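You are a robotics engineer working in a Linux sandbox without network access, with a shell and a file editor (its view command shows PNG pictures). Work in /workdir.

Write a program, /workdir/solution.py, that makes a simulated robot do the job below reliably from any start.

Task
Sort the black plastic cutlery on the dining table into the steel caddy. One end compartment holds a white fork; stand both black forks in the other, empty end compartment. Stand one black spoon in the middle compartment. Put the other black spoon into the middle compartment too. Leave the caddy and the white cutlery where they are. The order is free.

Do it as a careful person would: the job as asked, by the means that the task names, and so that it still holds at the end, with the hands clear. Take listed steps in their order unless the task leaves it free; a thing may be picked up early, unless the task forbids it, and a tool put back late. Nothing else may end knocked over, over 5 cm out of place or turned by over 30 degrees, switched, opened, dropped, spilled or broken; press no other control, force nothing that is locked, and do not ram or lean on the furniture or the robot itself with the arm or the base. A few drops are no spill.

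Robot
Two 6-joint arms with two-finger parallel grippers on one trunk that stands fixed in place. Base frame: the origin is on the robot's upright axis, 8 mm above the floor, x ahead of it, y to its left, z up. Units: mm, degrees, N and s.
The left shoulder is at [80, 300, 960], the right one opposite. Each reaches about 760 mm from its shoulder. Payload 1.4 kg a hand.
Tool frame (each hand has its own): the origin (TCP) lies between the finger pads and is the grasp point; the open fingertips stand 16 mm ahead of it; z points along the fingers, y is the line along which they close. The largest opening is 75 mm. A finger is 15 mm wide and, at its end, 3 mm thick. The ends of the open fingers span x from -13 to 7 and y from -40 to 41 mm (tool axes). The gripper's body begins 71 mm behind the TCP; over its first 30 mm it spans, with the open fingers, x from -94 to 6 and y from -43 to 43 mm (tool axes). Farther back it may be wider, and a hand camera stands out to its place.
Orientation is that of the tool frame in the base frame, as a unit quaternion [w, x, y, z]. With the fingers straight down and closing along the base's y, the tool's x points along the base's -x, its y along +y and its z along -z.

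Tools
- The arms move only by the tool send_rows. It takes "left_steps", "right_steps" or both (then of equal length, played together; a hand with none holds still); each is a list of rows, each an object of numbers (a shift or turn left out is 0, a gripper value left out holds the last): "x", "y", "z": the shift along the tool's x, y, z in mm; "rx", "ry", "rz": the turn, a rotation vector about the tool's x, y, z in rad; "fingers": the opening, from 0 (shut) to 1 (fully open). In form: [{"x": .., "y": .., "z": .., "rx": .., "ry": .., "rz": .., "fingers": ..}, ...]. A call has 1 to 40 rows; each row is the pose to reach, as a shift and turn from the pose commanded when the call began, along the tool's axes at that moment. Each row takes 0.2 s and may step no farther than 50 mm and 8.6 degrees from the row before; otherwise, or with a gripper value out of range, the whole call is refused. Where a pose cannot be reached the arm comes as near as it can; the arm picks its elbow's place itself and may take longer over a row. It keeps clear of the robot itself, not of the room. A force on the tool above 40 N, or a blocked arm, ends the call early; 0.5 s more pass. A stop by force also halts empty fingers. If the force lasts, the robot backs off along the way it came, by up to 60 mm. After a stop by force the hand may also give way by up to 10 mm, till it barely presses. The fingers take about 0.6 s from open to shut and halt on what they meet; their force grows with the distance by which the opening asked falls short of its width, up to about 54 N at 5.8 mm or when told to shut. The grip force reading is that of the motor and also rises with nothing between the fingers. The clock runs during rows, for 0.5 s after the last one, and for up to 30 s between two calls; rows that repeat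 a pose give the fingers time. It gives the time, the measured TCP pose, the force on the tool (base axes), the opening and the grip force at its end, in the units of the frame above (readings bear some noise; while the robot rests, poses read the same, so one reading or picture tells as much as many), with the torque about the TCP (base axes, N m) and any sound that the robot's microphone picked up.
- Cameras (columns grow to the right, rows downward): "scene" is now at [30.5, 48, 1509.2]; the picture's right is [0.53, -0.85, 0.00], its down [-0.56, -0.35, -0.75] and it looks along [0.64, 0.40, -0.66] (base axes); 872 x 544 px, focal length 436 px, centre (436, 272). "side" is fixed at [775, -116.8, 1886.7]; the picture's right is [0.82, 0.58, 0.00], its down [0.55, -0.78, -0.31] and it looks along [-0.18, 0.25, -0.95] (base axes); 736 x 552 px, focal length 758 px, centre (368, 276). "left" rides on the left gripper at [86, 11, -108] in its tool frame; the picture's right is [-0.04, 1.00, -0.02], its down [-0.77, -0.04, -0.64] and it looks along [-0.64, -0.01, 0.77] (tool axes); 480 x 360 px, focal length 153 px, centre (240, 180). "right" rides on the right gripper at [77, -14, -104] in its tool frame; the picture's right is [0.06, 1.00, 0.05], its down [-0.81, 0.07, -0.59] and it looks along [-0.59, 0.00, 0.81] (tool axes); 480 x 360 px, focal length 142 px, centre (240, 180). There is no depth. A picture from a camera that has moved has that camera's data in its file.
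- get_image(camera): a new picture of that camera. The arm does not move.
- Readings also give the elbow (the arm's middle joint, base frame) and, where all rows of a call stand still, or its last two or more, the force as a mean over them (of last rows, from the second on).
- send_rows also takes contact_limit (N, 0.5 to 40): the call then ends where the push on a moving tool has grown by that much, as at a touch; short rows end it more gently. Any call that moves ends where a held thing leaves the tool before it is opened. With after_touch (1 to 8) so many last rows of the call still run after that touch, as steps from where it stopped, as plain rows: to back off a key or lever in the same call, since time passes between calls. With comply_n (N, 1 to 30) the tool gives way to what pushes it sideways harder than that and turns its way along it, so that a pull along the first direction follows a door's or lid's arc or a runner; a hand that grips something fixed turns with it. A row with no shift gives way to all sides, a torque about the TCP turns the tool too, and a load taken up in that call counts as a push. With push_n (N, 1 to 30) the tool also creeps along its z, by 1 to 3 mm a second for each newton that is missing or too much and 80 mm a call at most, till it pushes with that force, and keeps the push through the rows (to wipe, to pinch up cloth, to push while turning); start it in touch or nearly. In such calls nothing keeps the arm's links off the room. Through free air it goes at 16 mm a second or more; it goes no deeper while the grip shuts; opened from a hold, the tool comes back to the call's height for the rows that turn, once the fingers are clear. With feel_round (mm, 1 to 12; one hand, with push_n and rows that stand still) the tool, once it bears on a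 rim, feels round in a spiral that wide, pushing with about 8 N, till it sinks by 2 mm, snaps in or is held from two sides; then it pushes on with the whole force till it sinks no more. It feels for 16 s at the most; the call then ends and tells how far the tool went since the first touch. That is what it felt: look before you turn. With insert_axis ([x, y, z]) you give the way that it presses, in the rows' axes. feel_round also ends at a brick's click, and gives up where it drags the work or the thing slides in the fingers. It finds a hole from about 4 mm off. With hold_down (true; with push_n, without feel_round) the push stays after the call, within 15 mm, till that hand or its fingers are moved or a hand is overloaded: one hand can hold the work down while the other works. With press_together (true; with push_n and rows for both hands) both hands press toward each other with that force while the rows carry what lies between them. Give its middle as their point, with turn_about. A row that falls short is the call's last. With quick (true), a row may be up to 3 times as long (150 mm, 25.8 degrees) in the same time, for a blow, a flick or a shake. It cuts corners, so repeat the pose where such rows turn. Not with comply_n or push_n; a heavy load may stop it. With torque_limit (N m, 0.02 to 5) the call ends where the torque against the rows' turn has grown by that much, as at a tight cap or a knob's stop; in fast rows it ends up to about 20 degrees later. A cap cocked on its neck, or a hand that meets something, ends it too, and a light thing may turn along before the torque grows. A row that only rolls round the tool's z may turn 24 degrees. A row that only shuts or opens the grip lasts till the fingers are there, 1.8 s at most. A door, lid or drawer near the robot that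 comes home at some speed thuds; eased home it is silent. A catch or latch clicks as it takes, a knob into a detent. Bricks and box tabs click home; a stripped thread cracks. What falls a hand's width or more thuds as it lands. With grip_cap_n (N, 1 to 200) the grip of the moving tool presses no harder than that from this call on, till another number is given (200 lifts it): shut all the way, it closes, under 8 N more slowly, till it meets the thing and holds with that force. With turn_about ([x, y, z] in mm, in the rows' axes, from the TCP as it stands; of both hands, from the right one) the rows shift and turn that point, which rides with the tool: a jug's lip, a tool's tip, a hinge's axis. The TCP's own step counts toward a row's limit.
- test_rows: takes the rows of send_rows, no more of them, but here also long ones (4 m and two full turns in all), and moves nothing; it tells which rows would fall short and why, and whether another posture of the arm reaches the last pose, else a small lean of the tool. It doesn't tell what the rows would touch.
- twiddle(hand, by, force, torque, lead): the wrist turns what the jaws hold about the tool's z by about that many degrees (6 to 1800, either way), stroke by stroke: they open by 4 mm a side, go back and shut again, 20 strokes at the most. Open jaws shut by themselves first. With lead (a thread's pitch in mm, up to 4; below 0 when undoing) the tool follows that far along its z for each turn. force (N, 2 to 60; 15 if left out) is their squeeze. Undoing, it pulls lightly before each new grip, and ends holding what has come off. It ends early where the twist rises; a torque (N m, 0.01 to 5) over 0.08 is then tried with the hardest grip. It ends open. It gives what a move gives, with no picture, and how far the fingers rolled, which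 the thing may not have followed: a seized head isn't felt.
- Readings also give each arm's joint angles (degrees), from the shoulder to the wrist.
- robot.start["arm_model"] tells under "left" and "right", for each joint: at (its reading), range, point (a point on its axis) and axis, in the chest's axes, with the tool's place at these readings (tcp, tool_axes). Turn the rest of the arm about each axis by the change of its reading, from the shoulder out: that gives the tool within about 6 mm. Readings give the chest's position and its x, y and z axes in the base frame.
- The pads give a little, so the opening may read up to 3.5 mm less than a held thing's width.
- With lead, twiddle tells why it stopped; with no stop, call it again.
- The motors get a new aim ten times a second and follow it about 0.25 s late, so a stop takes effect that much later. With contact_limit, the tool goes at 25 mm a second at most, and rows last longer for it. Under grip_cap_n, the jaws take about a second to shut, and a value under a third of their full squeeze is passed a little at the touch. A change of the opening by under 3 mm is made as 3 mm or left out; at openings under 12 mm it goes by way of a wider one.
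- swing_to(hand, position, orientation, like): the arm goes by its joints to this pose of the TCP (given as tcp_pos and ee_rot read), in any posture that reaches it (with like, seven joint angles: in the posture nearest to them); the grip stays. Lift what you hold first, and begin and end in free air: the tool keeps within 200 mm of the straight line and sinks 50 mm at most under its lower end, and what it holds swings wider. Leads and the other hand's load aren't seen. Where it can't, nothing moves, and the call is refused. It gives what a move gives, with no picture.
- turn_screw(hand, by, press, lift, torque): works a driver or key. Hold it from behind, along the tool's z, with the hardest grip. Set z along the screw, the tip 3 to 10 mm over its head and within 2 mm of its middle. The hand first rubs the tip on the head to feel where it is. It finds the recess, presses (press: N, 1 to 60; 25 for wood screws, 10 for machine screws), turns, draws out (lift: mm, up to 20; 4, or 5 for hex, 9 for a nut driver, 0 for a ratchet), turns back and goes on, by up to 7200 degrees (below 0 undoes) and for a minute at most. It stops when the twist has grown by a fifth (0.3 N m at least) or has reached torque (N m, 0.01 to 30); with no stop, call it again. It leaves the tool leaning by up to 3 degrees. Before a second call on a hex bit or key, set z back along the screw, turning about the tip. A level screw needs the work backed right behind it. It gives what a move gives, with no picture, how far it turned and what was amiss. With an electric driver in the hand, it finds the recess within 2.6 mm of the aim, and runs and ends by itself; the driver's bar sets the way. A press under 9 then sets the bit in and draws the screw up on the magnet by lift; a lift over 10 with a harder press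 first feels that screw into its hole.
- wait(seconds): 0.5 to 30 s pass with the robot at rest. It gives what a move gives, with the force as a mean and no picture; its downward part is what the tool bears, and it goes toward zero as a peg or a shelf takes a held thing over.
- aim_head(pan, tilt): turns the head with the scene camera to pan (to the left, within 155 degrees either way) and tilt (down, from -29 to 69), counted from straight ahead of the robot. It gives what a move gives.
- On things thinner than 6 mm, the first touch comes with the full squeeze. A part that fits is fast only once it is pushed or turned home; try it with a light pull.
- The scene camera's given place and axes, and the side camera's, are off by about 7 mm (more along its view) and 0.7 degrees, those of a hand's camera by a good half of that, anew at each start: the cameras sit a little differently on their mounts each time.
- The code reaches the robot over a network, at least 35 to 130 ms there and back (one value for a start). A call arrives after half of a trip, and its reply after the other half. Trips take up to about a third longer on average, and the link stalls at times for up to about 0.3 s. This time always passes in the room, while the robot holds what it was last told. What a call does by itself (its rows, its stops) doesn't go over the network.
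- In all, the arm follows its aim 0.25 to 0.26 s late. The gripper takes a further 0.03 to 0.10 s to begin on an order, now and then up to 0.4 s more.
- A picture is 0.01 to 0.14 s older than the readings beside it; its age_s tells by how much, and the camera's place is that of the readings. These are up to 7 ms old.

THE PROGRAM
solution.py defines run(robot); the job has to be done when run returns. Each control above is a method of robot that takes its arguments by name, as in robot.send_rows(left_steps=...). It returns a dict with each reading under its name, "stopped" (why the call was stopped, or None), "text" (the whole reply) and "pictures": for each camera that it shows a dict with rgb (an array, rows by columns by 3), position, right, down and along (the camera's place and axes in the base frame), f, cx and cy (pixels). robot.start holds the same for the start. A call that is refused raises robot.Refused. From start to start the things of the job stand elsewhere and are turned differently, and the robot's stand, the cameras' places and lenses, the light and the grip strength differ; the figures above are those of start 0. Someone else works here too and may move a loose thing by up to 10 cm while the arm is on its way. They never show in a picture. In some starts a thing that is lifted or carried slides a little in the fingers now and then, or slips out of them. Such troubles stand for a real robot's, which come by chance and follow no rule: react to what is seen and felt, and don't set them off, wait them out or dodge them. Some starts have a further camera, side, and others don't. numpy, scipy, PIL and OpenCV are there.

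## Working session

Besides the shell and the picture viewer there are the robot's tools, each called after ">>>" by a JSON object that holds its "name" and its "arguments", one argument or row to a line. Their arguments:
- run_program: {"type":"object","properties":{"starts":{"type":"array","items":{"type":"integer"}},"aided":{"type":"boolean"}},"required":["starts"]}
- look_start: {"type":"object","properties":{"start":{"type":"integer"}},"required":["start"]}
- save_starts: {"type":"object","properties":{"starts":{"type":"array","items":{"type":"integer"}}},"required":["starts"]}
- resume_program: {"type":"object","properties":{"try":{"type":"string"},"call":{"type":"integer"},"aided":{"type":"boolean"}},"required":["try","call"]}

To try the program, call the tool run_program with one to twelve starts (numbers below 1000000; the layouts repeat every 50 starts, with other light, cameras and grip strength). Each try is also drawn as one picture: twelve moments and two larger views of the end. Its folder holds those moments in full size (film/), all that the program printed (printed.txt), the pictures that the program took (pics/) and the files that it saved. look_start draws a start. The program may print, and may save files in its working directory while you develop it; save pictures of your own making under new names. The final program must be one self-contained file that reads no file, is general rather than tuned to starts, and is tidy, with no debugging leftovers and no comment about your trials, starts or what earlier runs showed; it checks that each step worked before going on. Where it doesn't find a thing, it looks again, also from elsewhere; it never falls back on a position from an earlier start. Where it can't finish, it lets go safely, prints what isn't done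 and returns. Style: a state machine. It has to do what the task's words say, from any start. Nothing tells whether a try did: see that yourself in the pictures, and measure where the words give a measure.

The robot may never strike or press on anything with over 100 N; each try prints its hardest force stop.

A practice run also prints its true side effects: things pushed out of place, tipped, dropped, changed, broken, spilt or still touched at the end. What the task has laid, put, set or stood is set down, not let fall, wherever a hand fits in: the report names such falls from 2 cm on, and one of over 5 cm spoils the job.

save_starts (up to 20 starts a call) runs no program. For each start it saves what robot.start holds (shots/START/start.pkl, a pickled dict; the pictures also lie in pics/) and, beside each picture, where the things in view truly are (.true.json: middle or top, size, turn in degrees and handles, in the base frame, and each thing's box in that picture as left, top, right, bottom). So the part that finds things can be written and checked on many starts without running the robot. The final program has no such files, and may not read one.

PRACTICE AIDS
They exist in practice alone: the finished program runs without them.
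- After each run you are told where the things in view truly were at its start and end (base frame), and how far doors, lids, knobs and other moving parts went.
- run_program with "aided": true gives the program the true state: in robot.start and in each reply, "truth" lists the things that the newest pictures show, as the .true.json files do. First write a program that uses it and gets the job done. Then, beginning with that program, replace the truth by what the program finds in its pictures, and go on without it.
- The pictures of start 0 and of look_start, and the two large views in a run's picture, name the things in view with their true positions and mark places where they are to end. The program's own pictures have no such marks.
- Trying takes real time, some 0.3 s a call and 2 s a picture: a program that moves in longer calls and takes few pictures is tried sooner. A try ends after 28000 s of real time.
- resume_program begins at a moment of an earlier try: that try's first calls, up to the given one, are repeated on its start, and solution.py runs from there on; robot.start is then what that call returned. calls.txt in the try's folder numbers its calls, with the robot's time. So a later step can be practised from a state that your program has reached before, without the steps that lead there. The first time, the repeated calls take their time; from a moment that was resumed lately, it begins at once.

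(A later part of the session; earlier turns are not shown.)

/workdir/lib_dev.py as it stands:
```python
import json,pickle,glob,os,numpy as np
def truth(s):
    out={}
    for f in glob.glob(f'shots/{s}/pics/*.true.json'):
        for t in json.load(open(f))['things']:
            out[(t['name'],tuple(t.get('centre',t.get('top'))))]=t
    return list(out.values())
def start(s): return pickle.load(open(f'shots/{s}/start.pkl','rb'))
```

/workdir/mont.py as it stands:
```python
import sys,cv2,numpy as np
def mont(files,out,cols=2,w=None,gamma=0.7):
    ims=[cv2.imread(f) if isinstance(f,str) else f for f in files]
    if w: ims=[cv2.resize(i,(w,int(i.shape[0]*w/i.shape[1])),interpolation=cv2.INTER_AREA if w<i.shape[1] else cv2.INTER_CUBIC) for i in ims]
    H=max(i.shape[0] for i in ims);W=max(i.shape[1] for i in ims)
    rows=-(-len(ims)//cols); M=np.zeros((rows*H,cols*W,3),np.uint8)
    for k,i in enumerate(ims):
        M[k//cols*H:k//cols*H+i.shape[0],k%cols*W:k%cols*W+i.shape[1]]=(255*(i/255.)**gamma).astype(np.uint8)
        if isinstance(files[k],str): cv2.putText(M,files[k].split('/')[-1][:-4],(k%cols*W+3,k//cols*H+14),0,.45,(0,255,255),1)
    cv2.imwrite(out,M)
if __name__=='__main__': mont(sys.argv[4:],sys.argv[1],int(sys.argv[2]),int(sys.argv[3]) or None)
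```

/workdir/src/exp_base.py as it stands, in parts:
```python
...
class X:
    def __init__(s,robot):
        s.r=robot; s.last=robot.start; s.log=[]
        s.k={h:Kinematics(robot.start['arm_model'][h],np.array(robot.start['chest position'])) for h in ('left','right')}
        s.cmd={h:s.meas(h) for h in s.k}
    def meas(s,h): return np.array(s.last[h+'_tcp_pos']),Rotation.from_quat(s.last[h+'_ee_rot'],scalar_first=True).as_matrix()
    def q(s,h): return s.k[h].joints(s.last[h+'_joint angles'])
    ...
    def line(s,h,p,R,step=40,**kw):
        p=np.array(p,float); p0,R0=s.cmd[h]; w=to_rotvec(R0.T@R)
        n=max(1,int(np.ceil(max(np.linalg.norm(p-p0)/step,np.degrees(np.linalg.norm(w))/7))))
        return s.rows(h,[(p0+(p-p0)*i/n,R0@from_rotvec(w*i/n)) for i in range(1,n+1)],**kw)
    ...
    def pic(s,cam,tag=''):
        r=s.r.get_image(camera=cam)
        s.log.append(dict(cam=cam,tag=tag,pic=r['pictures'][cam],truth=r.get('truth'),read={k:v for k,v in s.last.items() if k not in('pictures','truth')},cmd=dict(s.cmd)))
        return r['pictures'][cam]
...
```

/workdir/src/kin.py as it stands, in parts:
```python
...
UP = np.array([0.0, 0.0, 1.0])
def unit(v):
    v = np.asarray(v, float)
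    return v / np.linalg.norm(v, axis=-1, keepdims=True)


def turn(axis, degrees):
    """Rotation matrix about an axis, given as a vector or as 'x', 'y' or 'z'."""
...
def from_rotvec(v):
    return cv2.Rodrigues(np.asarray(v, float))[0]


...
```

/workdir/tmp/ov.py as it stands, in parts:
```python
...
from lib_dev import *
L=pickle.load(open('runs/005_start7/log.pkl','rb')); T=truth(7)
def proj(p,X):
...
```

>>> {"name": "run_program", "arguments": {
  "starts": [7],
  "aided": true
}}

```text
start 7: the program ran to its end; ended at 117 s after 96 calls; force stops 0; side effects: none; picture: runs/007_start7/film.png
truly, at the start (base frame, mm): plastic fork middle [460.0, -119.0, 753.0], turned 31.0 degrees; left caddy compartment top [540.0, 126.0, 757.0], turned 0.0 degrees; plastic fork middle [479.0, 40.0, 753.0], turned -89.0 degrees; plastic spoon middle [430.0, 302.0, 753.0], turned -45.0 degrees; middle caddy compartment top [598.0, 126.0, 757.0], turned 0.0 degrees; plastic spoon middle [327.0, 293.0, 753.0], turned -90.0 degrees; plastic fork middle [589.0, -168.0, 753.0], turned 98.0 degrees; cutlery caddy middle [598.0, 126.0, 809.0], turned 0.0 degrees; plastic fork middle [603.0, -142.0, 751.0], turned 101.0 degrees; plastic fork middle [618.0, -135.0, 759.0], turned 72.0 degrees; plastic spoon middle [630.0, -168.0, 759.0], turned 73.0 degrees; plastic fork middle [655.0, 147.0, 834.0], turned 91.0 degrees; plastic fork middle [630.0, -131.0, 753.0], turned 95.0 degrees; plastic fork middle [668.0, -189.0, 753.0], turned 106.0 degrees; small flowered vase middle [594.0, 529.0, 782.0], turned -4.0 degrees; plastic spoon middle [661.0, -131.0, 758.0], turned 119.0 degrees
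truly, at the end (base frame, mm): plastic fork middle [458.0, -122.0, 753.0], turned 27.0 degrees; left caddy compartment top [540.0, 126.0, 757.0], turned 0.0 degrees; plastic fork middle [479.0, 40.0, 753.0], turned -89.0 degrees; plastic spoon middle [430.0, 302.0, 753.0], turned -45.0 degrees; middle caddy compartment top [598.0, 126.0, 757.0], turned 0.0 degrees; plastic spoon middle [333.0, 294.0, 753.0], turned -91.0 degrees
```

```bash
cd /workdir; d=$(ls -d runs/*_start7 | tail -1); sed -n '6,21p;37,52p' $d/dbg.txt | sed 's/ q \[[^]]*\]//; s/  */ /g; s/None \[\]//'; python3 mont.py tmp/a.png 4 0 $(ls $d/pics/*right.png | tail -8) $(ls $d/pics/*left.png | tail -8)
```

```text
right t 10.7 cmd [492.6 -99.4 843. ] err [10.6 1.8 -5.3] [ 1.1 -1.9 -0.3] F [-5.1, -2.0, -0.1] [0.18, -0.35, -0.01] w 56.0 0.0 
right t 11.8 cmd [492.6 -99.4 788. ] err [ 0.2 -2.8 -10. ] [-0.1 0.7 -0.4] F [6.9, 2.4, -0.4] [0.01, 0.07, -0.05] w 56.0 0.1 
right t 12.6 cmd [492.6 -99.4 775. ] err [-1.8 -2.3 -7. ] [-0. 0.9 -0.3] F [13.7, 5.7, -2.6] [0.01, 0.06, -0.03] w 56.0 0.1 
right t 13.4 cmd [492.6 -99.4 772. ] err [-2.7 -2.5 -6.5] [-0.1 0.9 -0.3] F [5.0, 2.6, -0.5] [-0.03, 0.06, -0.01] w 56.0 0.0 
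right t 14.1 cmd [492.6 -99.4 769. ] err [-2.4 -2.4 -3.9] [-0. 0.9 -0.3] F [-0.7, -0.7, -0.6] [0.05, 0.06, -0.05] w 56.0 0.0 
right t 14.9 cmd [492.6 -99.4 766. ] err [-0.1 -1. -1.4] [ 0.2 0.3 -0.3] F [-1.8, -0.5, 1.0] [0.02, 0.01, -0.03] w 56.0 0.2 
right t 15.6 cmd [492.6 -99.4 763. ] err [ 0.3 -0.5 1.1] [ 0.2 0.2 -0.3] F [-1.1, -1.4, 2.3] [0.02, -0.09, 0.0] w 56.0 0.1 
right t 16.4 cmd [492.6 -99.4 760. ] err [ 0.5 -0.3 4.1] [ 0.1 0.1 -0.1] F [2.4, 0.4, 1.0] [0.05, 0.01, 0.01] w 56.0 0.1 
right t 17.1 cmd [492.6 -99.4 757. ] err [ 0.5 -0.2 6.9] [ 0.1 0.1 -0.1] F [3.0, 1.3, 2.2] [0.0, 0.01, -0.02] w 56.0 0.1 
right t 17.9 cmd [492.6 -99.4 754. ] err [ 0.7 -0.3 9.6] [ 0.2 0.1 -0.1] F [7.9, 3.4, 3.2] [-0.07, -0.02, 0.01] w 56.0 0.1 
right t 18.6 cmd [492.6 -99.4 751. ] err [ 0.4 -0.3 12.4] [ 0. -0.1 -0.3] F [6.1, 2.6, 5.0] [-0.11, -0.01, 0.03] w 56.0 0.1 
right t 19.4 cmd [492.6 -99.4 748. ] err [ 0.6 -0.4 15.3] [ 0. -0.1 -0.3] F [9.4, 3.8, 5.5] [-0.11, -0.12, 0.01] w 56.0 0.1 
right t 20.1 cmd [492.6 -99.4 745. ] err [ 0.5 -0.3 18.1] [ 0. -0.1 -0.1] F [9.0, 4.3, 6.0] [-0.13, -0.05, 0.02] w 56.0 0.1 
right t 20.9 cmd [492.6 -99.4 751. ] err [ 0.7 -1.2 12.4] [ 0. -0.1 -0.3] F [-1.2, -0.3, 3.8] [-0.17, -0.07, 0.0] w 56.0 0.1 
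right t 22.1 cmd [492.6 -99.4 751. ] err [ 1.7 -1.6 12.2] [-0.3 -0.6 -0. ] F [-3.4, -2.8, 3.1] [-0.05, 0.03, -0.01] w 23.2 58.7 
right t 23.8 cmd [492.6 -99.4 823. ] err [ 1.3 -2.3 -0.7] [-0.2 -0.2 -0. ] F [-11.8, -5.4, 0.0] [0.01, -0.06, 0.0] w 23.2 59.1 
left t 66.4 cmd [327. 241.3 788.4] err [ 3.1 -2.8 3.7] [-0.8 -0.4 0.5] F [-0.5, -0.2, 2.1] [-0.05, 0.06, 0.05] w 56.0 0.1 
left t 67.2 cmd [327. 241.3 775.4] err [ 2.4 -2.5 1.9] [-0.7 -0.2 0.5] F [1.2, -1.2, 1.8] [-0.03, 0.05, 0.0] w 56.0 0.0 
left t 68.0 cmd [327. 241.3 772.4] err [ 3.3 -2.3 2.4] [-0.7 -0.3 0.4] F [-0.5, -0.7, 1.2] [-0.02, 0.03, 0.07] w 56.0 0.0 
left t 68.7 cmd [327. 241.3 769.4] err [ 2.6 -2.7 1.6] [-0.7 -0.2 0.5] F [-0.3, -0.3, 1.4] [-0.06, 0.08, 0.02] w 56.0 0.0 
left t 69.5 cmd [327. 241.3 766.4] err [ 2.7 -2.2 2.4] [-0.7 -0.2 0.5] F [-0.5, -0.5, 1.2] [-0.03, 0.05, 0.08] w 56.0 0.0 
left t 70.2 cmd [327. 241.3 763.4] err [ 3.5 -2.4 2.3] [-0.8 -0.3 0.5] F [0.3, -1.0, 1.6] [-0.08, 0.08, 0.05] w 56.0 0.0 
left t 71.0 cmd [327. 241.3 760.4] err [ 3.6 -2.6 5.2] [-0.8 -0.4 0.5] F [0.1, -0.5, 2.6] [-0.05, 0.08, 0.03] w 56.0 0.0 
left t 71.7 cmd [327. 241.3 757.4] err [ 3.9 -2.6 7.9] [-0.8 -0.4 0.4] F [-1.8, -1.1, 4.7] [-0.03, 0.13, 0.04] w 56.0 0.5 
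left t 72.5 cmd [327. 241.3 754.4] err [ 4.2 -2.7 10.7] [-0.6 -0.5 0.2] F [-1.3, -0.7, 8.1] [-0.12, 0.24, 0.11] w 56.0 0.5 
left t 73.2 cmd [327. 241.3 751.4] err [ 4.1 -3. 13.6] [-0.3 -0.7 0. ] F [-2.0, -1.5, 12.8] [-0.11, 0.29, 0.15] w 56.0 0.0 
left t 74.0 cmd [327. 241.3 748.4] err [ 4.4 -2.9 16.3] [-0.1 -0.5 -0. ] F [-4.0, -1.8, 13.9] [-0.18, 0.3, 0.2] w 56.0 1.0 
left t 74.7 cmd [327. 241.3 745.4] err [ 4.2 -3.2 19.3] [ 0.2 -0.6 -0.3] F [-1.5, -2.7, 15.0] [-0.15, 0.44, 0.19] w 56.0 0.2 
left t 75.5 cmd [327. 241.3 751.4] err [ 4.3 -3.2 13.7] [ 0.1 -0.5 -0.3] F [-0.4, -4.4, 8.9] [-0.14, 0.26, 0.15] w 56.0 0.0 
left t 76.5 cmd [327. 241.3 751.4] err [-3.1 -1.6 13.2] [ 0.7 1.2 -0.2] F [-1.6, -2.9, 9.5] [-0.05, 0.2, 0.05] w 32.4 59.3 
left t 78.1 cmd [327. 241.3 823.4] err [-3.5 2.6 -3.8] [0.3 0.6 0.1] F [0.1, -0.4, -2.9] [-0.02, -0.05, 0.02] w 32.4 59.0 
left t 81.4 cmd [ 351.5 300. 1084.9] err [ 1.2 1. -5.5] [ 0.4 0.5 -0.5] F [-3.0, -1.6, -5.3] [0.07, -0.04, -0.03] w 32.4 58.4 
```

View /workdir/tmp/a.png

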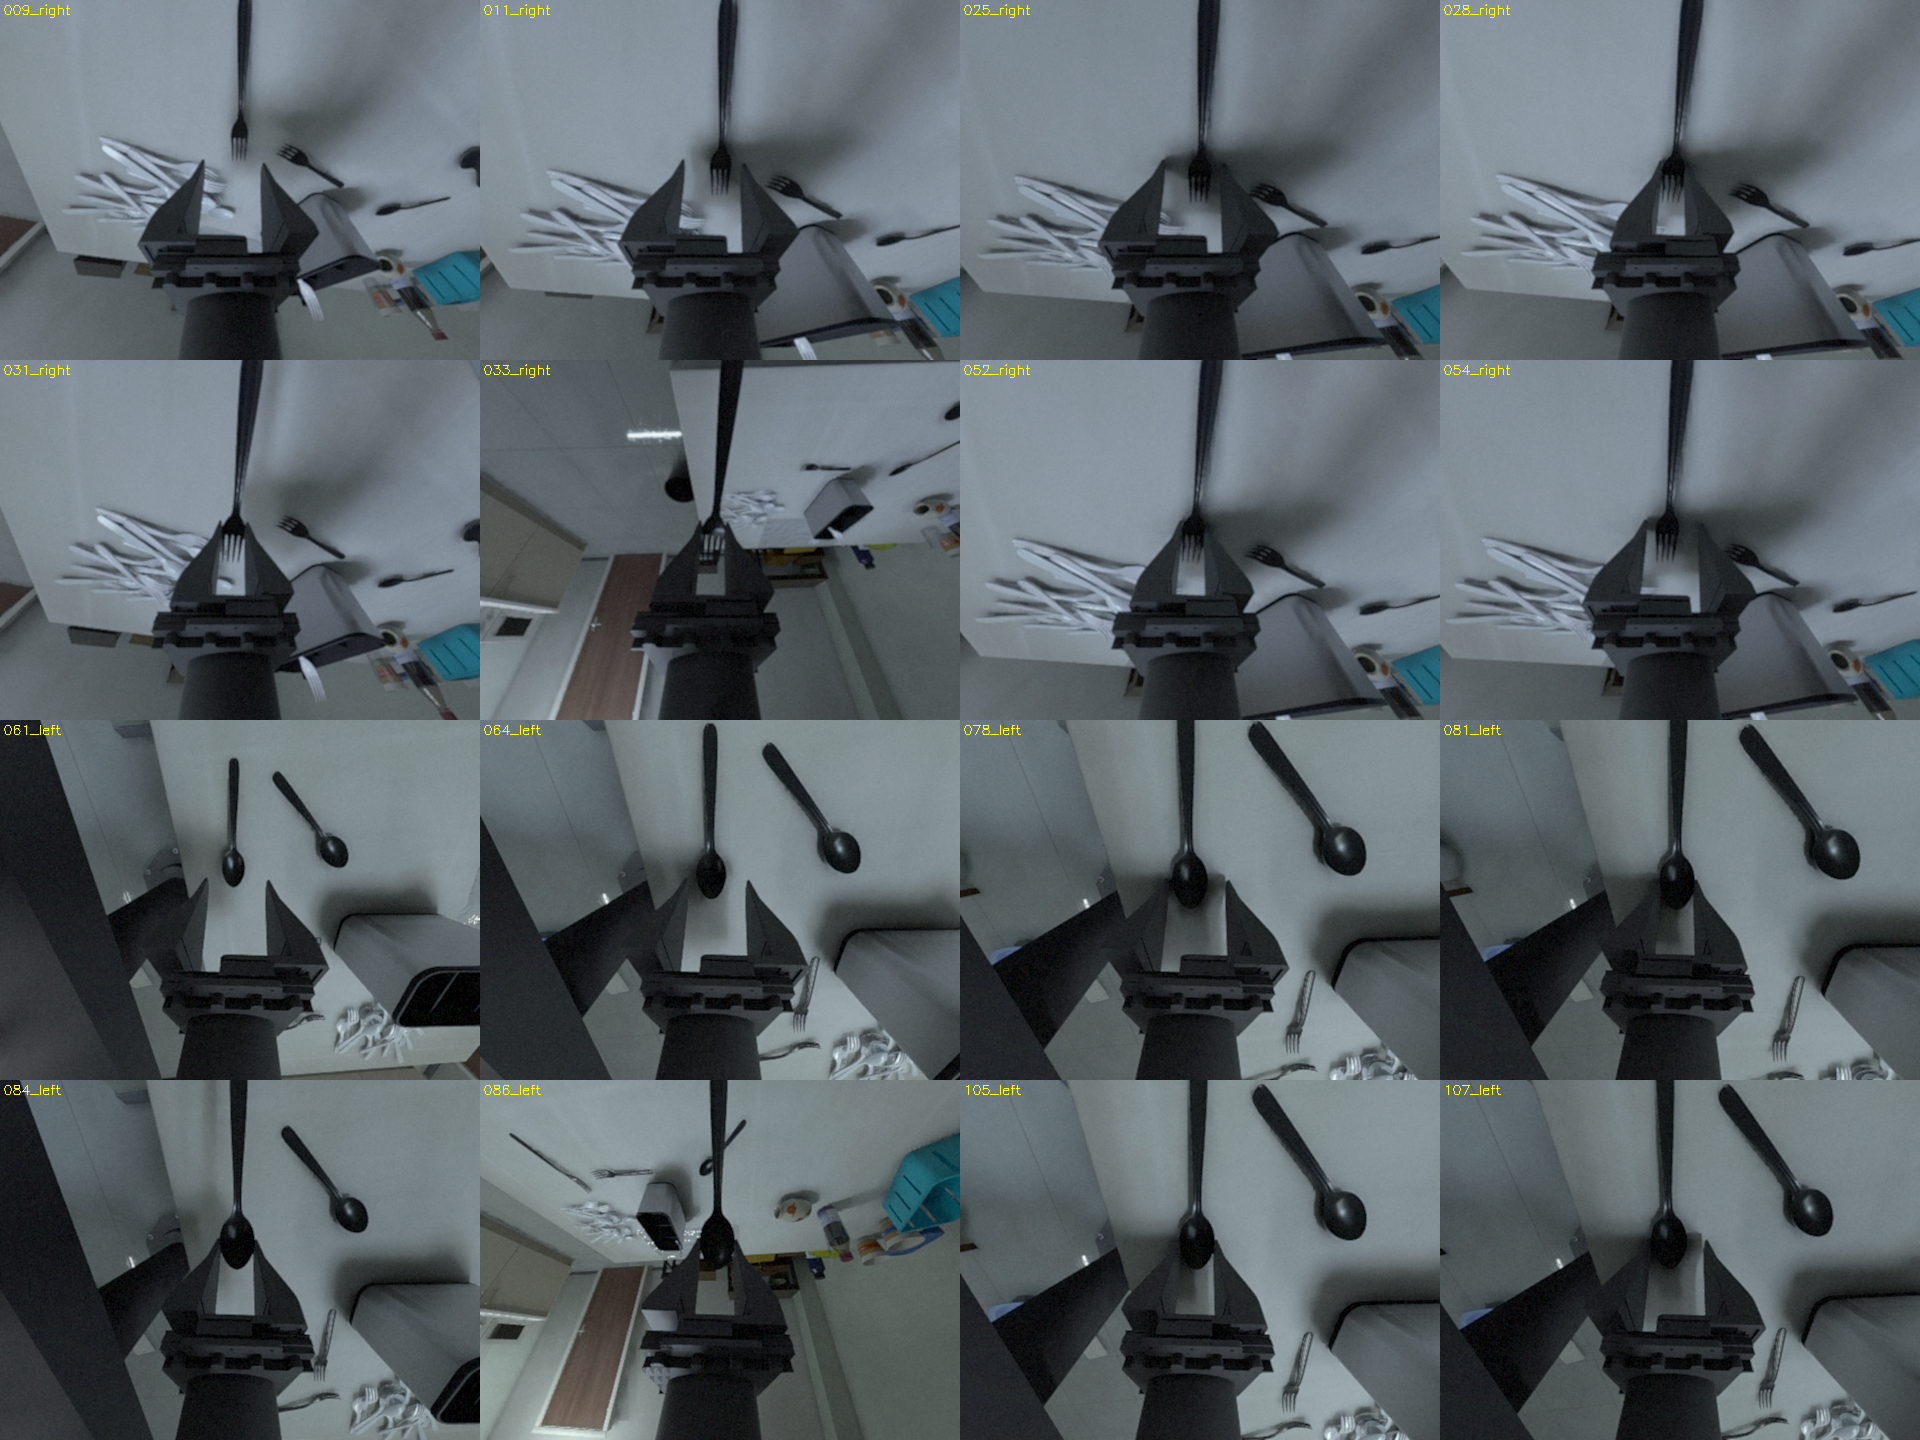

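```bash
cd /workdir; cat > tmp/prof.py <<'E'
import sys,pickle; sys.path[:0]=['.','src']
from kin import *
from mont import mont
L=pickle.load(open('runs/007_start7/log.pkl','rb'))
def proj(p,X):
    d=X-p['position']; z=d@p['along']; return np.stack([p['cx']+p['f']*(d@p['right'])/z,p['cy']+p['f']*(d@p['down'])/z],-1)
out=[]
S=[e for e in L if e['cam']=='scene']
for i,h in ((2,'right'),(8,'left')):
    e=S[i]; r=e['read']; P=np.array(r[h+'_tcp_pos']);R=Rotation.from_quat(r[h+'_ee_rot'],scalar_first=True).as_matrix()
    xx,zz=np.meshgrid(np.arange(-60,140,.2),np.arange(-30,80,.2))
    T=np.stack([xx,0*xx,zz],-1)
    print(R.T@(e['pic']['position']-P),r[h+'_width'])
    uv=proj(e['pic'],T@R.T+P).astype(np.float32)-.5
    im=cv2.remap(e['pic']['rgb'][:,:,::-1],uv[...,0],uv[...,1],cv2.INTER_CUBIC)
    for k in range(0,1000,50):
        cv2.line(im,(k,0),(k,600),(0,70,0));cv2.line(im,(0,k),(1000,k),(0,70,0))
        cv2.putText(im,str(int(-60+k*.2)),(k,12),0,.4,(0,255,255));cv2.putText(im,str(int(-30+k*.2)),(0,k),0,.4,(0,255,255))
    out.append(im)
mont(out,'tmp/a.png',1,None,.6)
E
python3 tmp/prof.py
```

```text
[ 30.56354582 352.26172953 -20.56583509] 23.2
[  30.86585451 -350.30369966  -20.78838696] 32.4
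```

View /workdir/tmp/a.png

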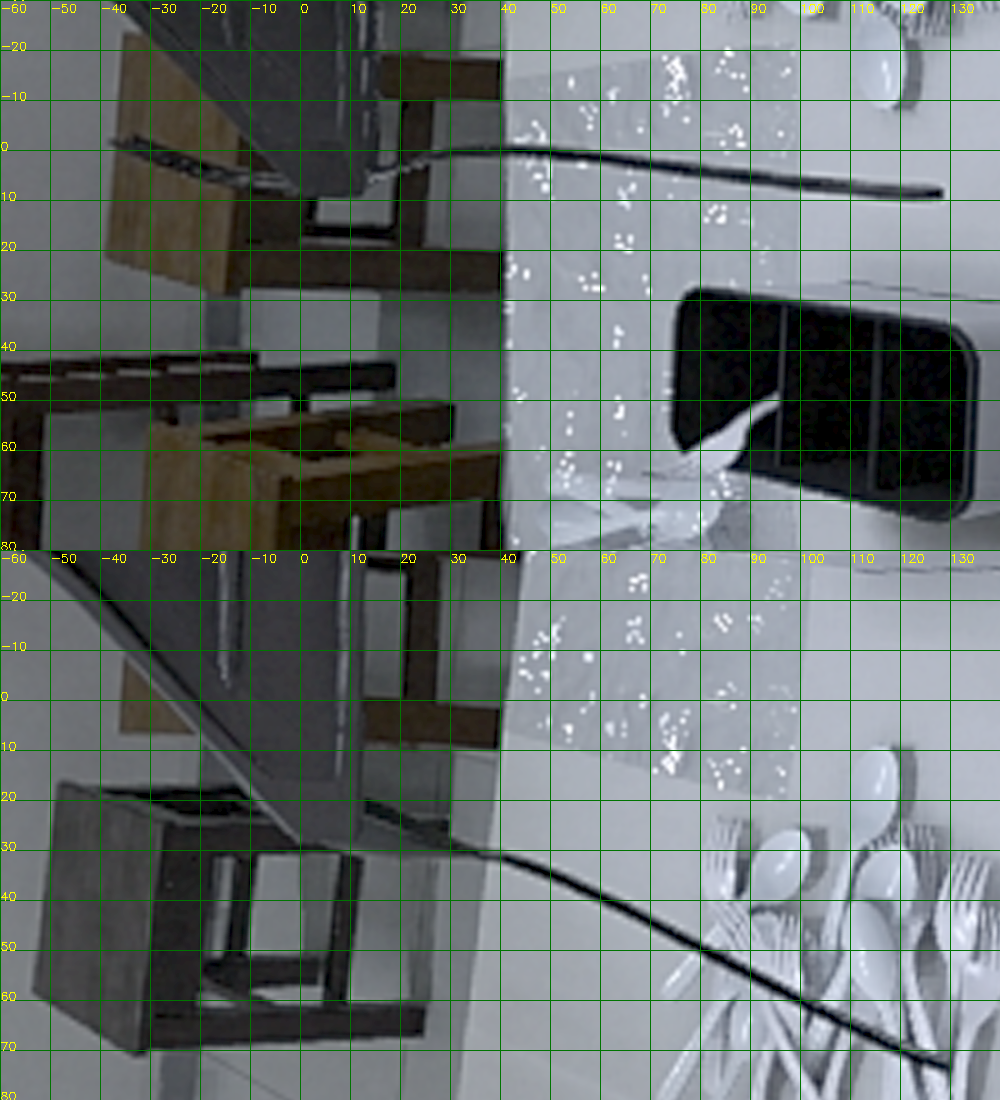

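```bash
cd /workdir; cat > tmp/top.py <<'E'
import sys,pickle; sys.path[:0]=['.','src']
from kin import *
from mont import mont
from lib_dev import *
def proj(p,X):
    d=X-p['position']; z=d@p['along']; return np.stack([p['cx']+p['f']*(d@p['right'])/z,p['cy']+p['f']*(d@p['down'])/z],-1)
acc={'plastic fork':[],'plastic spoon':[]}
for s in range(30):
    p=start(s)['pictures']['side']; g=p['rgb'].astype(np.float32).mean(2)
    for t in json.load(open(f'shots/{s}/pics/000_side.true.json'))['things']:
        if t['name'] in acc and t['tilt']==0 and 'box' in t:
            sc=t['size'][0]/(161 if 'fork' in t['name'] else 153.6)
            xx,yy=np.meshgrid(np.arange(-100,100,.2),np.arange(-30,30,.2))
            uv=proj(p,np.stack([xx,yy,0*xx],-1)*sc@turn('z',t['yaw']).T+t['centre'])
            b=np.array(t['box'],float); uv+=(b[:2]+b[2:])/2-proj(p,np.array(t['centre']))
            im=cv2.remap(g,*np.moveaxis(uv.astype(np.float32)-.5,-1,0),cv2.INTER_CUBIC); im/=np.median(im)+1e-3
            if im[140:160,150:500].mean()<.5 and np.r_[im[:20],im[-20:]].min()>.7: acc[t['name']].append(im)
out=[]
for k,v in acc.items():
    ref=np.mean(v,0)
    for it in range(2):
        w=[]
        for im in v:
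            M=np.eye(2,3,dtype=np.float32)
            try: _,M=cv2.findTransformECC(ref,im,M,cv2.MOTION_EUCLIDEAN)
            except: continue
            w.append(cv2.warpAffine(im,M,im.shape[::-1],flags=cv2.WARP_INVERSE_MAP|1,borderMode=cv2.BORDER_REPLICATE))
        ref=np.median(w,0)
    print(k,len(w),[(x,round(float((ref[:,int((x+100)*5)]<.55).sum()*.2),1)) for x in range(-80,84,4)])
    im=cv2.cvtColor(np.clip(ref*200,0,255).astype(np.uint8),8)
    for x in range(0,1000,50): cv2.line(im,(x,0),(x,40),(0,99,0)); cv2.putText(im,str(int(-100+x*.2)),(x,12),0,.4,(0,0,255))
    out.append(im)
L=pickle.load(open('runs/005_start7/log.pkl','rb')); H=[e for e in L if e['cam']!='scene']
a=cv2.resize(H[18]['pic']['rgb'][:170,110:280,::-1],(300,300),interpolation=2)
b=cv2.resize(start(7)['pictures']['side']['rgb'][195:325,415:595,::-1],(415,300),interpolation=2)
c=cv2.resize(start(0)['pictures']['scene']['rgb'][210:330,525:639,::-1],(285,300),interpolation=2)
out.append(np.hstack([a,b,c]))
mont(out,'tmp/a.png',1,None,.6)
E
python3 tmp/top.py
```

```text
plastic fork 15 [(-80, 10.0), (-76, 12.0), (-72, 13.0), (-68, 12.8), (-64, 12.8), (-60, 12.6), (-56, 12.4), (-52, 12.2), (-48, 12.0), (-44, 11.8), (-40, 11.4), (-36, 11.0), (-32, 10.6), (-28, 10.4), (-24, 10.0), (-20, 9.8), (-16, 9.4), (-12, 9.2), (-8, 8.8), (-4, 8.2), (0, 8.4), (4, 8.4), (8, 8.4), (12, 8.6), (16, 9.0), (20, 10.8), (24, 15.4), (28, 19.0), (32, 21.4), (36, 23.2), (40, 23.8), (44, 24.0), (48, 15.0), (52, 15.0), (56, 16.0), (60, 16.4), (64, 16.8), (68, 14.4), (72, 11.4), (76, 6.0), (80, 0.0)]
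plastic spoon 25 [(-80, 0.0), (-76, 8.6), (-72, 11.8), (-68, 12.6), (-64, 12.8), (-60, 12.8), (-56, 12.6), (-52, 12.6), (-48, 12.2), (-44, 11.8), (-40, 11.6), (-36, 11.2), (-32, 10.8), (-28, 10.4), (-24, 9.8), (-20, 9.6), (-16, 9.2), (-12, 8.8), (-8, 8.4), (-4, 8.2), (0, 7.8), (4, 7.4), (8, 7.6), (12, 7.6), (16, 7.8), (20, 9.0), (24, 12.4), (28, 19.6), (32, 26.0), (36, 29.4), (40, 31.8), (44, 33.0), (48, 33.8), (52, 33.2), (56, 31.6), (60, 29.6), (64, 26.2), (68, 22.4), (72, 15.8), (76, 1.2), (80, 0.0)]
```

View /workdir/tmp/a.png

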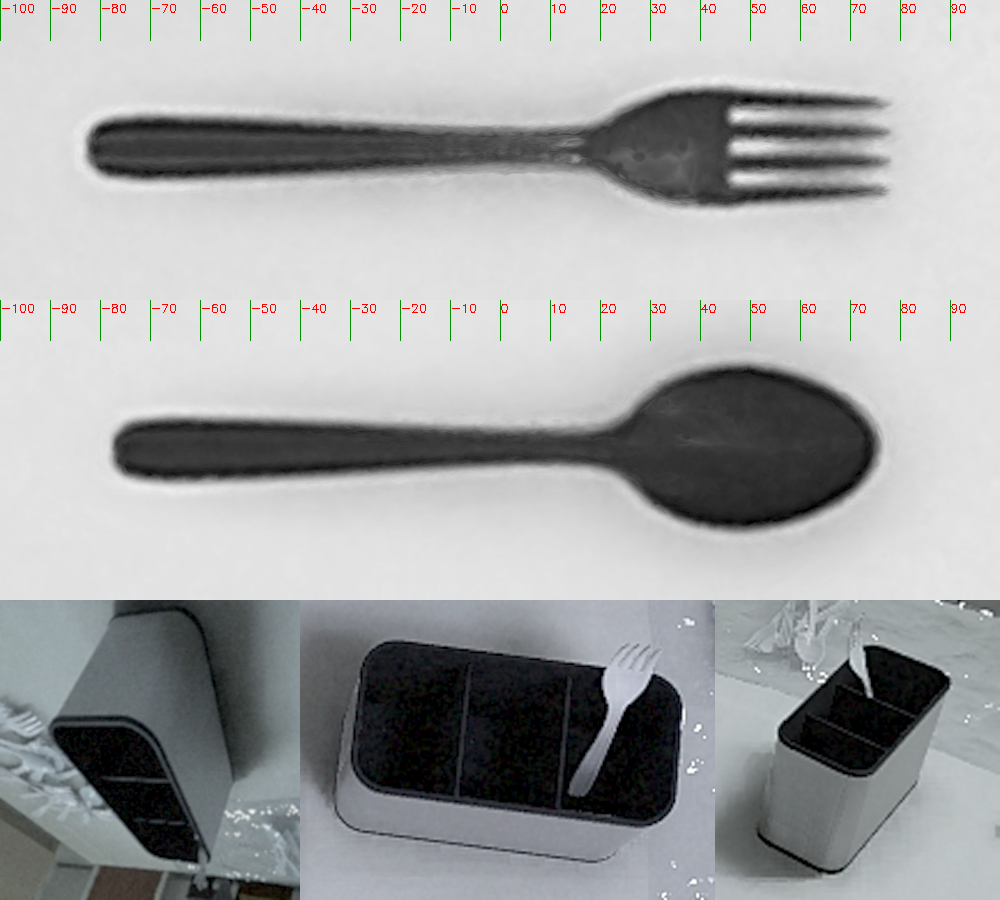

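```bash
cd /workdir; cat > src/vis0.py <<'E'
from kin import *
PROFILES = {
    "fork": np.array([
        [-80.5, -78.5, -74, -68, -46, -22, -2, 12, 18, 21.5, 25.5, 29.5, 33.5, 38, 46, 62, 80.5],
        [2.5, 5, 6.1, 6.5, 6, 5, 4.1, 4.1, 4.5, 5.4, 7.7, 9.5, 10.7, 11.7, 12.1, 11.3, 9.7],
        [1.3, 1.3, 1.5, 2, 4.3, 7.7, 10.2, 10.2, 9, 7.8, 6.2, 4.4, 2.8, 1.8, 1.8, 5.5, 11]]),
    "spoon": np.array([
        [-76.7, -75, -71, -64, -51, -31, -11, 5, 17, 21, 25, 29, 33, 41, 49, 57, 65, 73, 76.7],
        [2.5, 4.4, 5.9, 6.4, 6.3, 5.4, 4.4, 3.7, 3.9, 4.5, 6.2, 9.8, 13, 15.9, 16.9, 15.8, 13.1, 7.9, 2],
        [1.3, 1.3, 1.5, 2, 3.5, 6.8, 9.6, 10.6, 10.3, 10.3, 10.3, 10.5, 11, 11.5, 11.5, 11.5, 11.5, 11.5, 11.5]])}
class Cam:
    def __init__(s,p):
        s.pos=np.array(p['position'],float); u,_,v=np.linalg.svd(np.c_[p['right'],p['down'],p['along']]); s.axes=u@v
        s.f=p['f']; s.c=np.array([p['cx'],p['cy']])-.5; s.rgb=p['rgb']; s.gray=cv2.GaussianBlur(p['rgb'].astype(np.float32).mean(2),(0,0),.7)
    def project(s,X,pos=None,axes=None):
        d=(X-(s.pos if pos is None else pos))@(s.axes if axes is None else axes)
        return s.c+s.f*d[...,:2]/np.maximum(d[...,2:],1)
    def sample(s,uv):
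        uv=uv.astype(np.float32); return cv2.remap(s.gray,uv[...,0],uv[...,1],1,borderMode=cv2.BORDER_CONSTANT,borderValue=np.nan)
def piece_edges(kind):
    X,W,Z=PROFILES[kind]; x=np.r_[X[0],X[1],np.arange(X[2],X[-1]-(14 if kind=='fork' else 1),4)]
    side=np.c_[x,np.interp(x,X,W),np.interp(x,X,Z)]
    P=np.vstack([side*[1,-1,1],side[::-1]]); T=np.roll(P,-1,0)-np.roll(P,1,0)
    if kind=='fork': T[len(x)-1]=[1,0,0];T[len(x)]=[-1,0,0]
    return P,unit(T)
def rrect(a,b,r,n=64):
    pts=[]
    for k,(sx,sy) in enumerate([(1,1),(-1,1),(-1,-1),(1,-1)]):
        t=np.radians(np.linspace(90*k,90*k+90,10)); pts.append(np.c_[sx*(a-r)+r*np.cos(t),sy*(b-r)+r*np.sin(t)])
    P=np.vstack(pts+[pts[0][:1]]); L=np.r_[0,np.cumsum(np.linalg.norm(np.diff(P,axis=0),axis=1))]; t=np.linspace(0,L[-1],n,endpoint=False)
    P=np.c_[np.interp(t,L,P[:,0]),np.interp(t,L,P[:,1]),0*t]; return P,unit(np.roll(P,-1,0)-np.roll(P,1,0))
def find_edges(cam,uv,nrm,reach):
    t=np.arange(-reach-1,reach+1.01,.5); prof=cam.sample(uv[:,None]+t[None,:,None]*nrm[:,None])
    g=(prof[:,3:]-prof[:,:-3]); t=(t[3:]+t[:-3])/2
    ok=np.isfinite(prof).all(1); g=np.nan_to_num(g)
    i=np.argmax(g*np.exp(-.5*(t/reach)**2),1).clip(1,len(t)-2); r=np.arange(len(uv))
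    a,b,c=g[r,i-1],g[r,i],g[r,i+1]; off=t[i]+.5*np.clip(.5*(a-c)/np.minimum(a-2*b+c,-1e-6),-1,1)
    return off, np.where(ok,b/(np.nan_to_num(prof).max(1)+3),0)
E
cat > tmp/err.py <<'E'
import sys,pickle; sys.path[:0]=['.','src']
from vis0 import *
from mont import mont
from lib_dev import *
np.set_printoptions(precision=1,suppress=True,linewidth=200)
res=[]
for s,black in ((7,[460,479,430,327]),(4,[274,362,488,308])):
  L=pickle.load(open(f'runs/005_start{s}/log.pkl','rb')); T=truth(s); out=[]
  for e in L:
    if e['cam']=='scene' and e is not L[0]: continue
    cam=Cam(e['pic']); h=e['cam']; P=[];Tn=[];ID=[]
    for j,t in enumerate(T):
        if 'centre' not in t: continue
        R=turn('z',t['yaw']); c=np.array([*t['centre'][:2],739.5 if s==4 else 747.3])
        if t['name']=='cutlery caddy':
            p,tn=rrect(90,44,22); p=p*t['size'][0]/180@R.T+c; tn=tn@R.T; near=(np.cross(tn,UP)*(cam.pos-p)).sum(1)>0
            P+=[p+UP*np.where(near,118,122)[:,None],p[near]]; Tn+=[tn,tn[near]]; ID+=[j]*(len(p)+near.sum())
        elif t['centre'][0] in black:
            p,tn=piece_edges(t['name'][8:]); P.append(p@R.T+c);Tn.append(tn@R.T); ID+=[j]*len(p)
    P=np.vstack(P);Tn=np.vstack(Tn); ID=np.array(ID)
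    if h=='scene': tcp=cam.pos; Rt=cam.axes
    else: tcp=np.array(e['read'][h+'_tcp_pos']); Rt=Rotation.from_quat(e['read'][h+'_ee_rot'],scalar_first=True).as_matrix()
    def pr(x,P):
        D=from_rotvec(np.radians(x[3:])); return cam.project(P,tcp+x[:3]+D@(cam.pos-tcp),D@cam.axes)
    best=None
    for trial in range(25):
      x=np.r_[np.zeros(3),np.random.randn(3)*2*(trial>0)*(h!='scene')]
      for reach in (8,6,4,3,2,2,2):
        uv=pr(x,P); d=pr(x,P+Tn)-uv+1e-9; n=unit(np.c_[-d[:,1],d[:,0]])
        off,st=find_edges(cam,uv,n,reach); w=(st>.12)*1.
        if h!='scene': w*=~((uv[:,1]>150)&(abs(uv[:,0]-238)<np.minimum(10+(uv[:,1]-150)*.8,95)))
        J=np.stack([((pr(x+np.eye(6)[k]*.1,P)-uv)*n).sum(1)/.1 for k in range(6)],1)
        dx=np.zeros(6); Pr=np.diag(1/np.array([15,15,15,6,6,6.])**2)
        for it in range(4):
            ww=w/(1+((off-J@dx)/(reach/4))**2); H=J.T@(J*ww[:,None])+Pr
            dx=np.linalg.solve(H,J.T@(ww*off)-Pr@x)
        x=x+dx
      if best is None or ww.sum()>best[0]: best=(ww.sum(),x,np.sqrt(np.diag(np.linalg.inv(H))),uv,ww)
    sc,x,sd,uv,ww=best
    if sd[:3].max()>2.0 and h!='scene': continue
    q=np.array(e['read'][h+'_joint angles'])[[0,1,3,4,5,6]] if h!='scene' else 0
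    print(s,h,int(sc),'dp',x[:3],'dr',x[3:],'tool',Rt.T@x[:3],Rt.T@x[3:],'sd',sd.max().round(1),np.round(q).astype(int))
    im=cam.rgb[:,:,::-1].copy()
    for a,b in zip(uv,ww):
        if abs(a).max()<1e4: cv2.circle(im,np.round(a).astype(int),0,(0,255,0) if b>.4 else (0,0,255))
    if h!='scene': out.append(im)
mont(out[::3],'tmp/a.png',3)
E
python3 tmp/err.py
```

```text
7 scene 306 dp [ 7.5  0.9 -2.5] dr [ 0.6 -0.1  0.2] tool [-1.4 -4.5  6.4] [ 0.1 -0.6  0.2] sd 3.9 0
7 right 156 dp [-5.2 -2.6  5.2] dr [ 0.6  0.9 -2.6] tool [ 4.7 -2.9 -5.5] [-0.3  1.6  2.3] sd 1.9 [ 17  41  53  74 110   0]
7 right 112 dp [  1.5 -11.3  -4.6] dr [-0.7  1.4 -1.5] tool [ 9.4  7.7 -1.8] [-1.5  0.8  1.4] sd 1.0 [ 60  29  86  20 102 -77]
7 right 119 dp [  3.8 -13.4  -6.9] dr [-1.1  1.7 -1.3] tool [12.  -9.9 -1.6] [0.3 2.  1.3] sd 0.8 [63 37 73 22 99  0]
7 right 168 dp [  2.2 -11.8  -1.8] dr [-1.3  2.  -2.2] tool [ 7.7 -8.6 -3.8] [0.6 2.1 2.4] sd 0.8 [52 50 38 56 86 -1]
7 right 151 dp [-1.7 -6.7  0.3] dr [-1.2  2.2 -2.1] tool [-2.3 -5.9 -2.9] [2.3 0.2 2.3] sd 1.8 [42 47 54 55 86 76]
7 right 213 dp [  3.  -12.2   0.8] dr [-0.7  2.  -2.1] tool [  6.8 -10.3  -2.3] [-0.2  2.1  2. ] sd 1.3 [ 53  24  84  48 100   0]
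7 right 139 dp [ 0.4 -9.7 -3.6] dr [-1.   2.9 -1.3] tool [ 7.3 -6.6 -3.4] [0.1 2.7 2. ] sd 1.0 [50 22 98  8 91  0]
7 right 145 dp [-2.3 -4.5 -2.3] dr [ 1.3  2.3 -1. ] tool [ 5.3 -1.4 -0.6] [-1.4  1.8  1.7] sd 1.6 [ 22  11 114   2 107 -27]
7 right 120 dp [-3.4 -9.  -1. ] dr [ 0.6  2.9 -0.7] tool [-3.5 -6.4 -6.4] [1.6 1.1 2.4] sd 0.9 [23 30 90  9 72 72]
7 left 57 dp [-6.3 -4.2  3.6] dr [-0.6 -1.5 -1.5] tool [ 1.3 -3.7 -7.5] [ 1.  -1.9  0.4] sd 1.0 [ 18  18  94  27 109   0]
7 left 44 dp [-15.2  -5.    7.5] dr [ 2.2 -3.9 -1.3] tool [  8.3  -1.7 -15.5] [ 2.4 -2.5  3.1] sd 1.2 [  3  12 104  13  84  53]
7 left 82 dp [-3.7 -0.9  8.4] dr [ 0.7 -1.7 -2.3] tool [-1.  -3.4 -8.5] [ 0.5 -1.   2.8] sd 1.2 [ 1 27 77 46 74  0]
7 left 218 dp [-0.6 -2.3  8.3] dr [ 0.8 -2.4 -1.2] tool [ 3.6 -4.5 -6.4] [ 1.4 -1.   2.2] sd 1.6 [17 19 91 43 74 82]
7 left 127 dp [-8.6 -7.5  6.1] dr [ 0.8 -1.4 -1.1] tool [ -0.2  -7.4 -10.6] [-0.5 -1.4  1.3] sd 1.5 [ 29  10 101  35 111   0]
7 left 127 dp [-3.  -3.   7.9] dr [ 0.6 -2.4 -1.6] tool [ 2.6 -5.  -7. ] [ 0.5 -1.6  2.4] sd 0.9 [ 7 40 54 67 73 28]
7 left 158 dp [-3.5 -2.2  4.2] dr [-0.  -1.1 -1.9] tool [-0.3 -2.1 -5.5] [ 0.3 -1.5  1.5] sd 1.6 [ 34   4 103  46 109   0]
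7 left 146 dp [-5.6 -1.9  7.9] dr [ 0.4 -1.8 -1.7] tool [-3.6 -2.9 -8.7] [-1.5  0.1  2. ] sd 0.9 [ 18  37  54  72  86 -78]
7 left 218 dp [ 0.7 -9.7  5.4] dr [-0.5 -1.  -2. ] tool [ 5.6 -4.9 -8.4] [1.9 0.1 1.4] sd 0.9 [ 40  26  80  79 114 106]
7 left 63 dp [-14.4   1.1   0.2] dr [-0.5 -4.2 -1.3] tool [ 7.9 -8.9 -8.3] [-0.6 -3.4  2.8] sd 1.3 [40 18 95 20 87  0]
7 left 99 dp [-9.3 -4.4  5.7] dr [ 0.6 -2.1 -1.8] tool [-1.1 -6.9 -9.5] [-0.4 -1.9  2.1] sd 0.7 [ 35  23  88  28 103 -10]
7 left 120 dp [-8.7 -3.7  6.4] dr [ 1.1 -2.5 -0.8] tool [-1.  -7.8 -8.2] [-0.6 -1.6  2.2] sd 1.0 [ 24   1 124   4  84  -1]
7 left 165 dp [-8.1 -3.6  6.5] dr [ 0.6 -1.7 -1.2] tool [-0.9 -5.1 -9.6] [-1.2 -1.1  1.4] sd 1.2 [ 30  11  94  46 104 -26]
4 scene 290 dp [-2.6  2.9  1.4] dr [ 0.2 -0.   0.2] tool [-2.9  1.5 -2.4] [ 0.  -0.3 -0.1] sd 3.2 0
4 right 221 dp [-0.2 -2.5  7.6] dr [ 1.  -0.5 -0.2] tool [-0.3 -0.3 -8. ] [-0.6 -1.   0.1] sd 0.5 [30 30 74 64 77  0]
4 right 107 dp [-5.1 -0.2 10. ] dr [ 1.1 -1.   0.2] tool [  1.   -1.  -11.1] [-1.  -1.1  0.3] sd 1.0 [ 8 21 80 58 98  0]
4 right 115 dp [-4.9 -1.9  7.4] dr [ 1.  -0.3  0.2] tool [ 0.3 -1.3 -8.9] [-1.   0.3  0.2] sd 1.5 [36 22 84 48 99 72]
4 right 91 dp [-1.5 -4.9  8.4] dr [ 1.  -1.   0.1] tool [-0.3 -1.  -9.7] [-1.3 -0.5 -0.3] sd 0.7 [11 44 60 62 69 32]
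4 right 36 dp [-4.8 -4.5  6.8] dr [ 0.8 -0.1  1. ] tool [-1.3 -1.3 -9.3] [-1.2 -0.5 -0.1] sd 1.8 [33 22 97  9 91  0]
4 right 191 dp [-0.2  0.   6.9] dr [ 1.1 -0.2 -0.4] tool [-0.7  0.7 -6.8] [-0.6 -0.9  0.3] sd 0.7 [38 26 80 68 85 -6]
4 right 213 dp [-2.6  3.   6.2] dr [ 1.4 -0.3 -0. ] tool [ 0.3  2.3 -7. ] [-1.1 -0.9  0.4] sd 1.2 [ 30  24  83  68 103   0]
4 right 205 dp [-2.3  2.1  7.3] dr [ 1.1 -0.7 -0.1] tool [-3.7  2.4 -6.6] [ 0.7 -1.1 -0.1] sd 0.9 [ 22  14  87  75  77 -68]
4 right 211 dp [ 0.6 -1.8  6.1] dr [ 1.2 -0.5 -0.2] tool [-0.2 -0.4 -6.4] [-0.6 -1.1  0. ] sd 0.6 [34 38 58 78 77 -1]
4 right 203 dp [-4.3 -0.7  9.1] dr [ 0.9 -0.7  0.2] tool [-4.2  1.1 -9.1] [ 0.8 -0.7 -0.3] sd 0.8 [ 14  22  87  53  67 -91]
4 right 153 dp [-7.5 -0.5  7.5] dr [ 0.8 -0.5  0.4] tool [  0.5   0.8 -10.6] [-0.6 -0.9  0.2] sd 0.7 [ 34   4 118  20 106   0]
4 right 79 dp [-2.   0.5 11. ] dr [ 1.  -0.2  1. ] tool [ -1.6  -3.5 -10.5] [-1.2 -0.6 -0.5] sd 1.7 [  8  19  95  48 112   0]
4 right 113 dp [-4.5 -0.8  7.1] dr [ 0.7 -0.   0.2] tool [ 0.3  0.8 -8.4] [-0.7 -0.1  0.2] sd 0.8 [ 40  26  87  37 100  33]
4 left 92 dp [4.1 1.1 4.2] dr [ 0.4 -1.3 -2.1] tool [-4.6  3.8 -0.5] [ 0.5 -1.4  2. ] sd 1.5 [ 40  18  94  27 108   0]
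4 left 216 dp [-3.   1.5 -7.1] dr [ 0.6 -2.2 -1.7] tool [0.4 6.2 4.8] [ 0.5 -0.9  2.7] sd 1.3 [40 18 92 42 75 81]
4 left 97 dp [ 4.4 -1.   2.3] dr [ 1.1 -1.7 -1.5] tool [-4.1  2.8  1.1] [-0.7 -0.8  2.2] sd 0.8 [ 54  34  71  37 107   0]
4 left 136 dp [ 2.5  2.3 -3.6] dr [ 0.1 -2.3 -1.8] tool [-1.9  3.8  2.6] [ 0.1 -1.4  2.6] sd 1.9 [30 40 54 67 72 28]
4 left 172 dp [ 9.4 -3.  -2.4] dr [ 0.4 -1.  -1.8] tool [-8.1  4.2  4.5] [-0.5 -0.3  2. ] sd 1.7 [41 38 54 72 86  0]
4 left 98 dp [ 3.8 -1.6  1. ] dr [ 0.8 -1.9 -1.7] tool [-3.3  2.   1.9] [-0.5 -1.   2.5] sd 1.0 [ 58  24  87  29 104   0]
4 left 138 dp [ 3.7 -1.8  3.9] dr [ 0.9 -2.3 -1.4] tool [-5.4  1.7  0.4] [-0.4 -0.6  2.7] sd 1.0 [ 47   1 125   3  84  -2]
4 left 174 dp [ 4.2 -2.3  1.1] dr [ 0.6 -1.6 -1.6] tool [-4.4  1.6  1.5] [-0.7 -1.   2. ] sd 1.3 [ 53  11  94  46 104   0]
4 left 158 dp [ 2.9  2.4 -1.1] dr [ 0.4 -2.2 -1.8] tool [-1.9  3.3  1. ] [ 0.1 -1.4  2.5] sd 1.5 [34 20 82 48 82 24]
4 left 162 dp [ 5.  -1.2  3.4] dr [ 0.3 -0.8 -2. ] tool [-5.7  2.1 -1.1] [-0.  -1.1  1.9] sd 1.7 [ 34  30  67  64 107   0]
4 left 180 dp [ 5.7 -8.1  1.2] dr [-0.2 -1.6 -1.9] tool [-7.9  6.   1.5] [-0.8 -0.1  2.3] sd 1.1 [ 26  10 100  62  71 -65]
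4 left 206 dp [ 4.2 -1.2 -0.6] dr [ 0.3 -2.4 -1.7] tool [-4.   1.   1.5] [-0.6 -1.2  2.6] sd 1.4 [21 24 76 63 68  0]
4 left 91 dp [3.  3.3 4. ] dr [ 0.5 -1.9 -1.2] tool [-3.7  4.2 -2.3] [ 0. -1.  2.] sd 1.3 [ 43   3 115   9  91   6]
4 left 135 dp [3.5 4.5 4.3] dr [ 0.6 -1.6 -1.8] tool [-4.2  5.5 -2. ] [ 0.3 -1.4  2. ] sd 1.6 [ 18   7 109  26  92   0]
4 left 104 dp [1.7 7.6 1.9] dr [ 0.4 -1.3 -1.9] tool [-3.7  7.  -1.5] [ 0.9 -1.   1.9] sd 1.4 [ 31  18  94  36 101  36]
```

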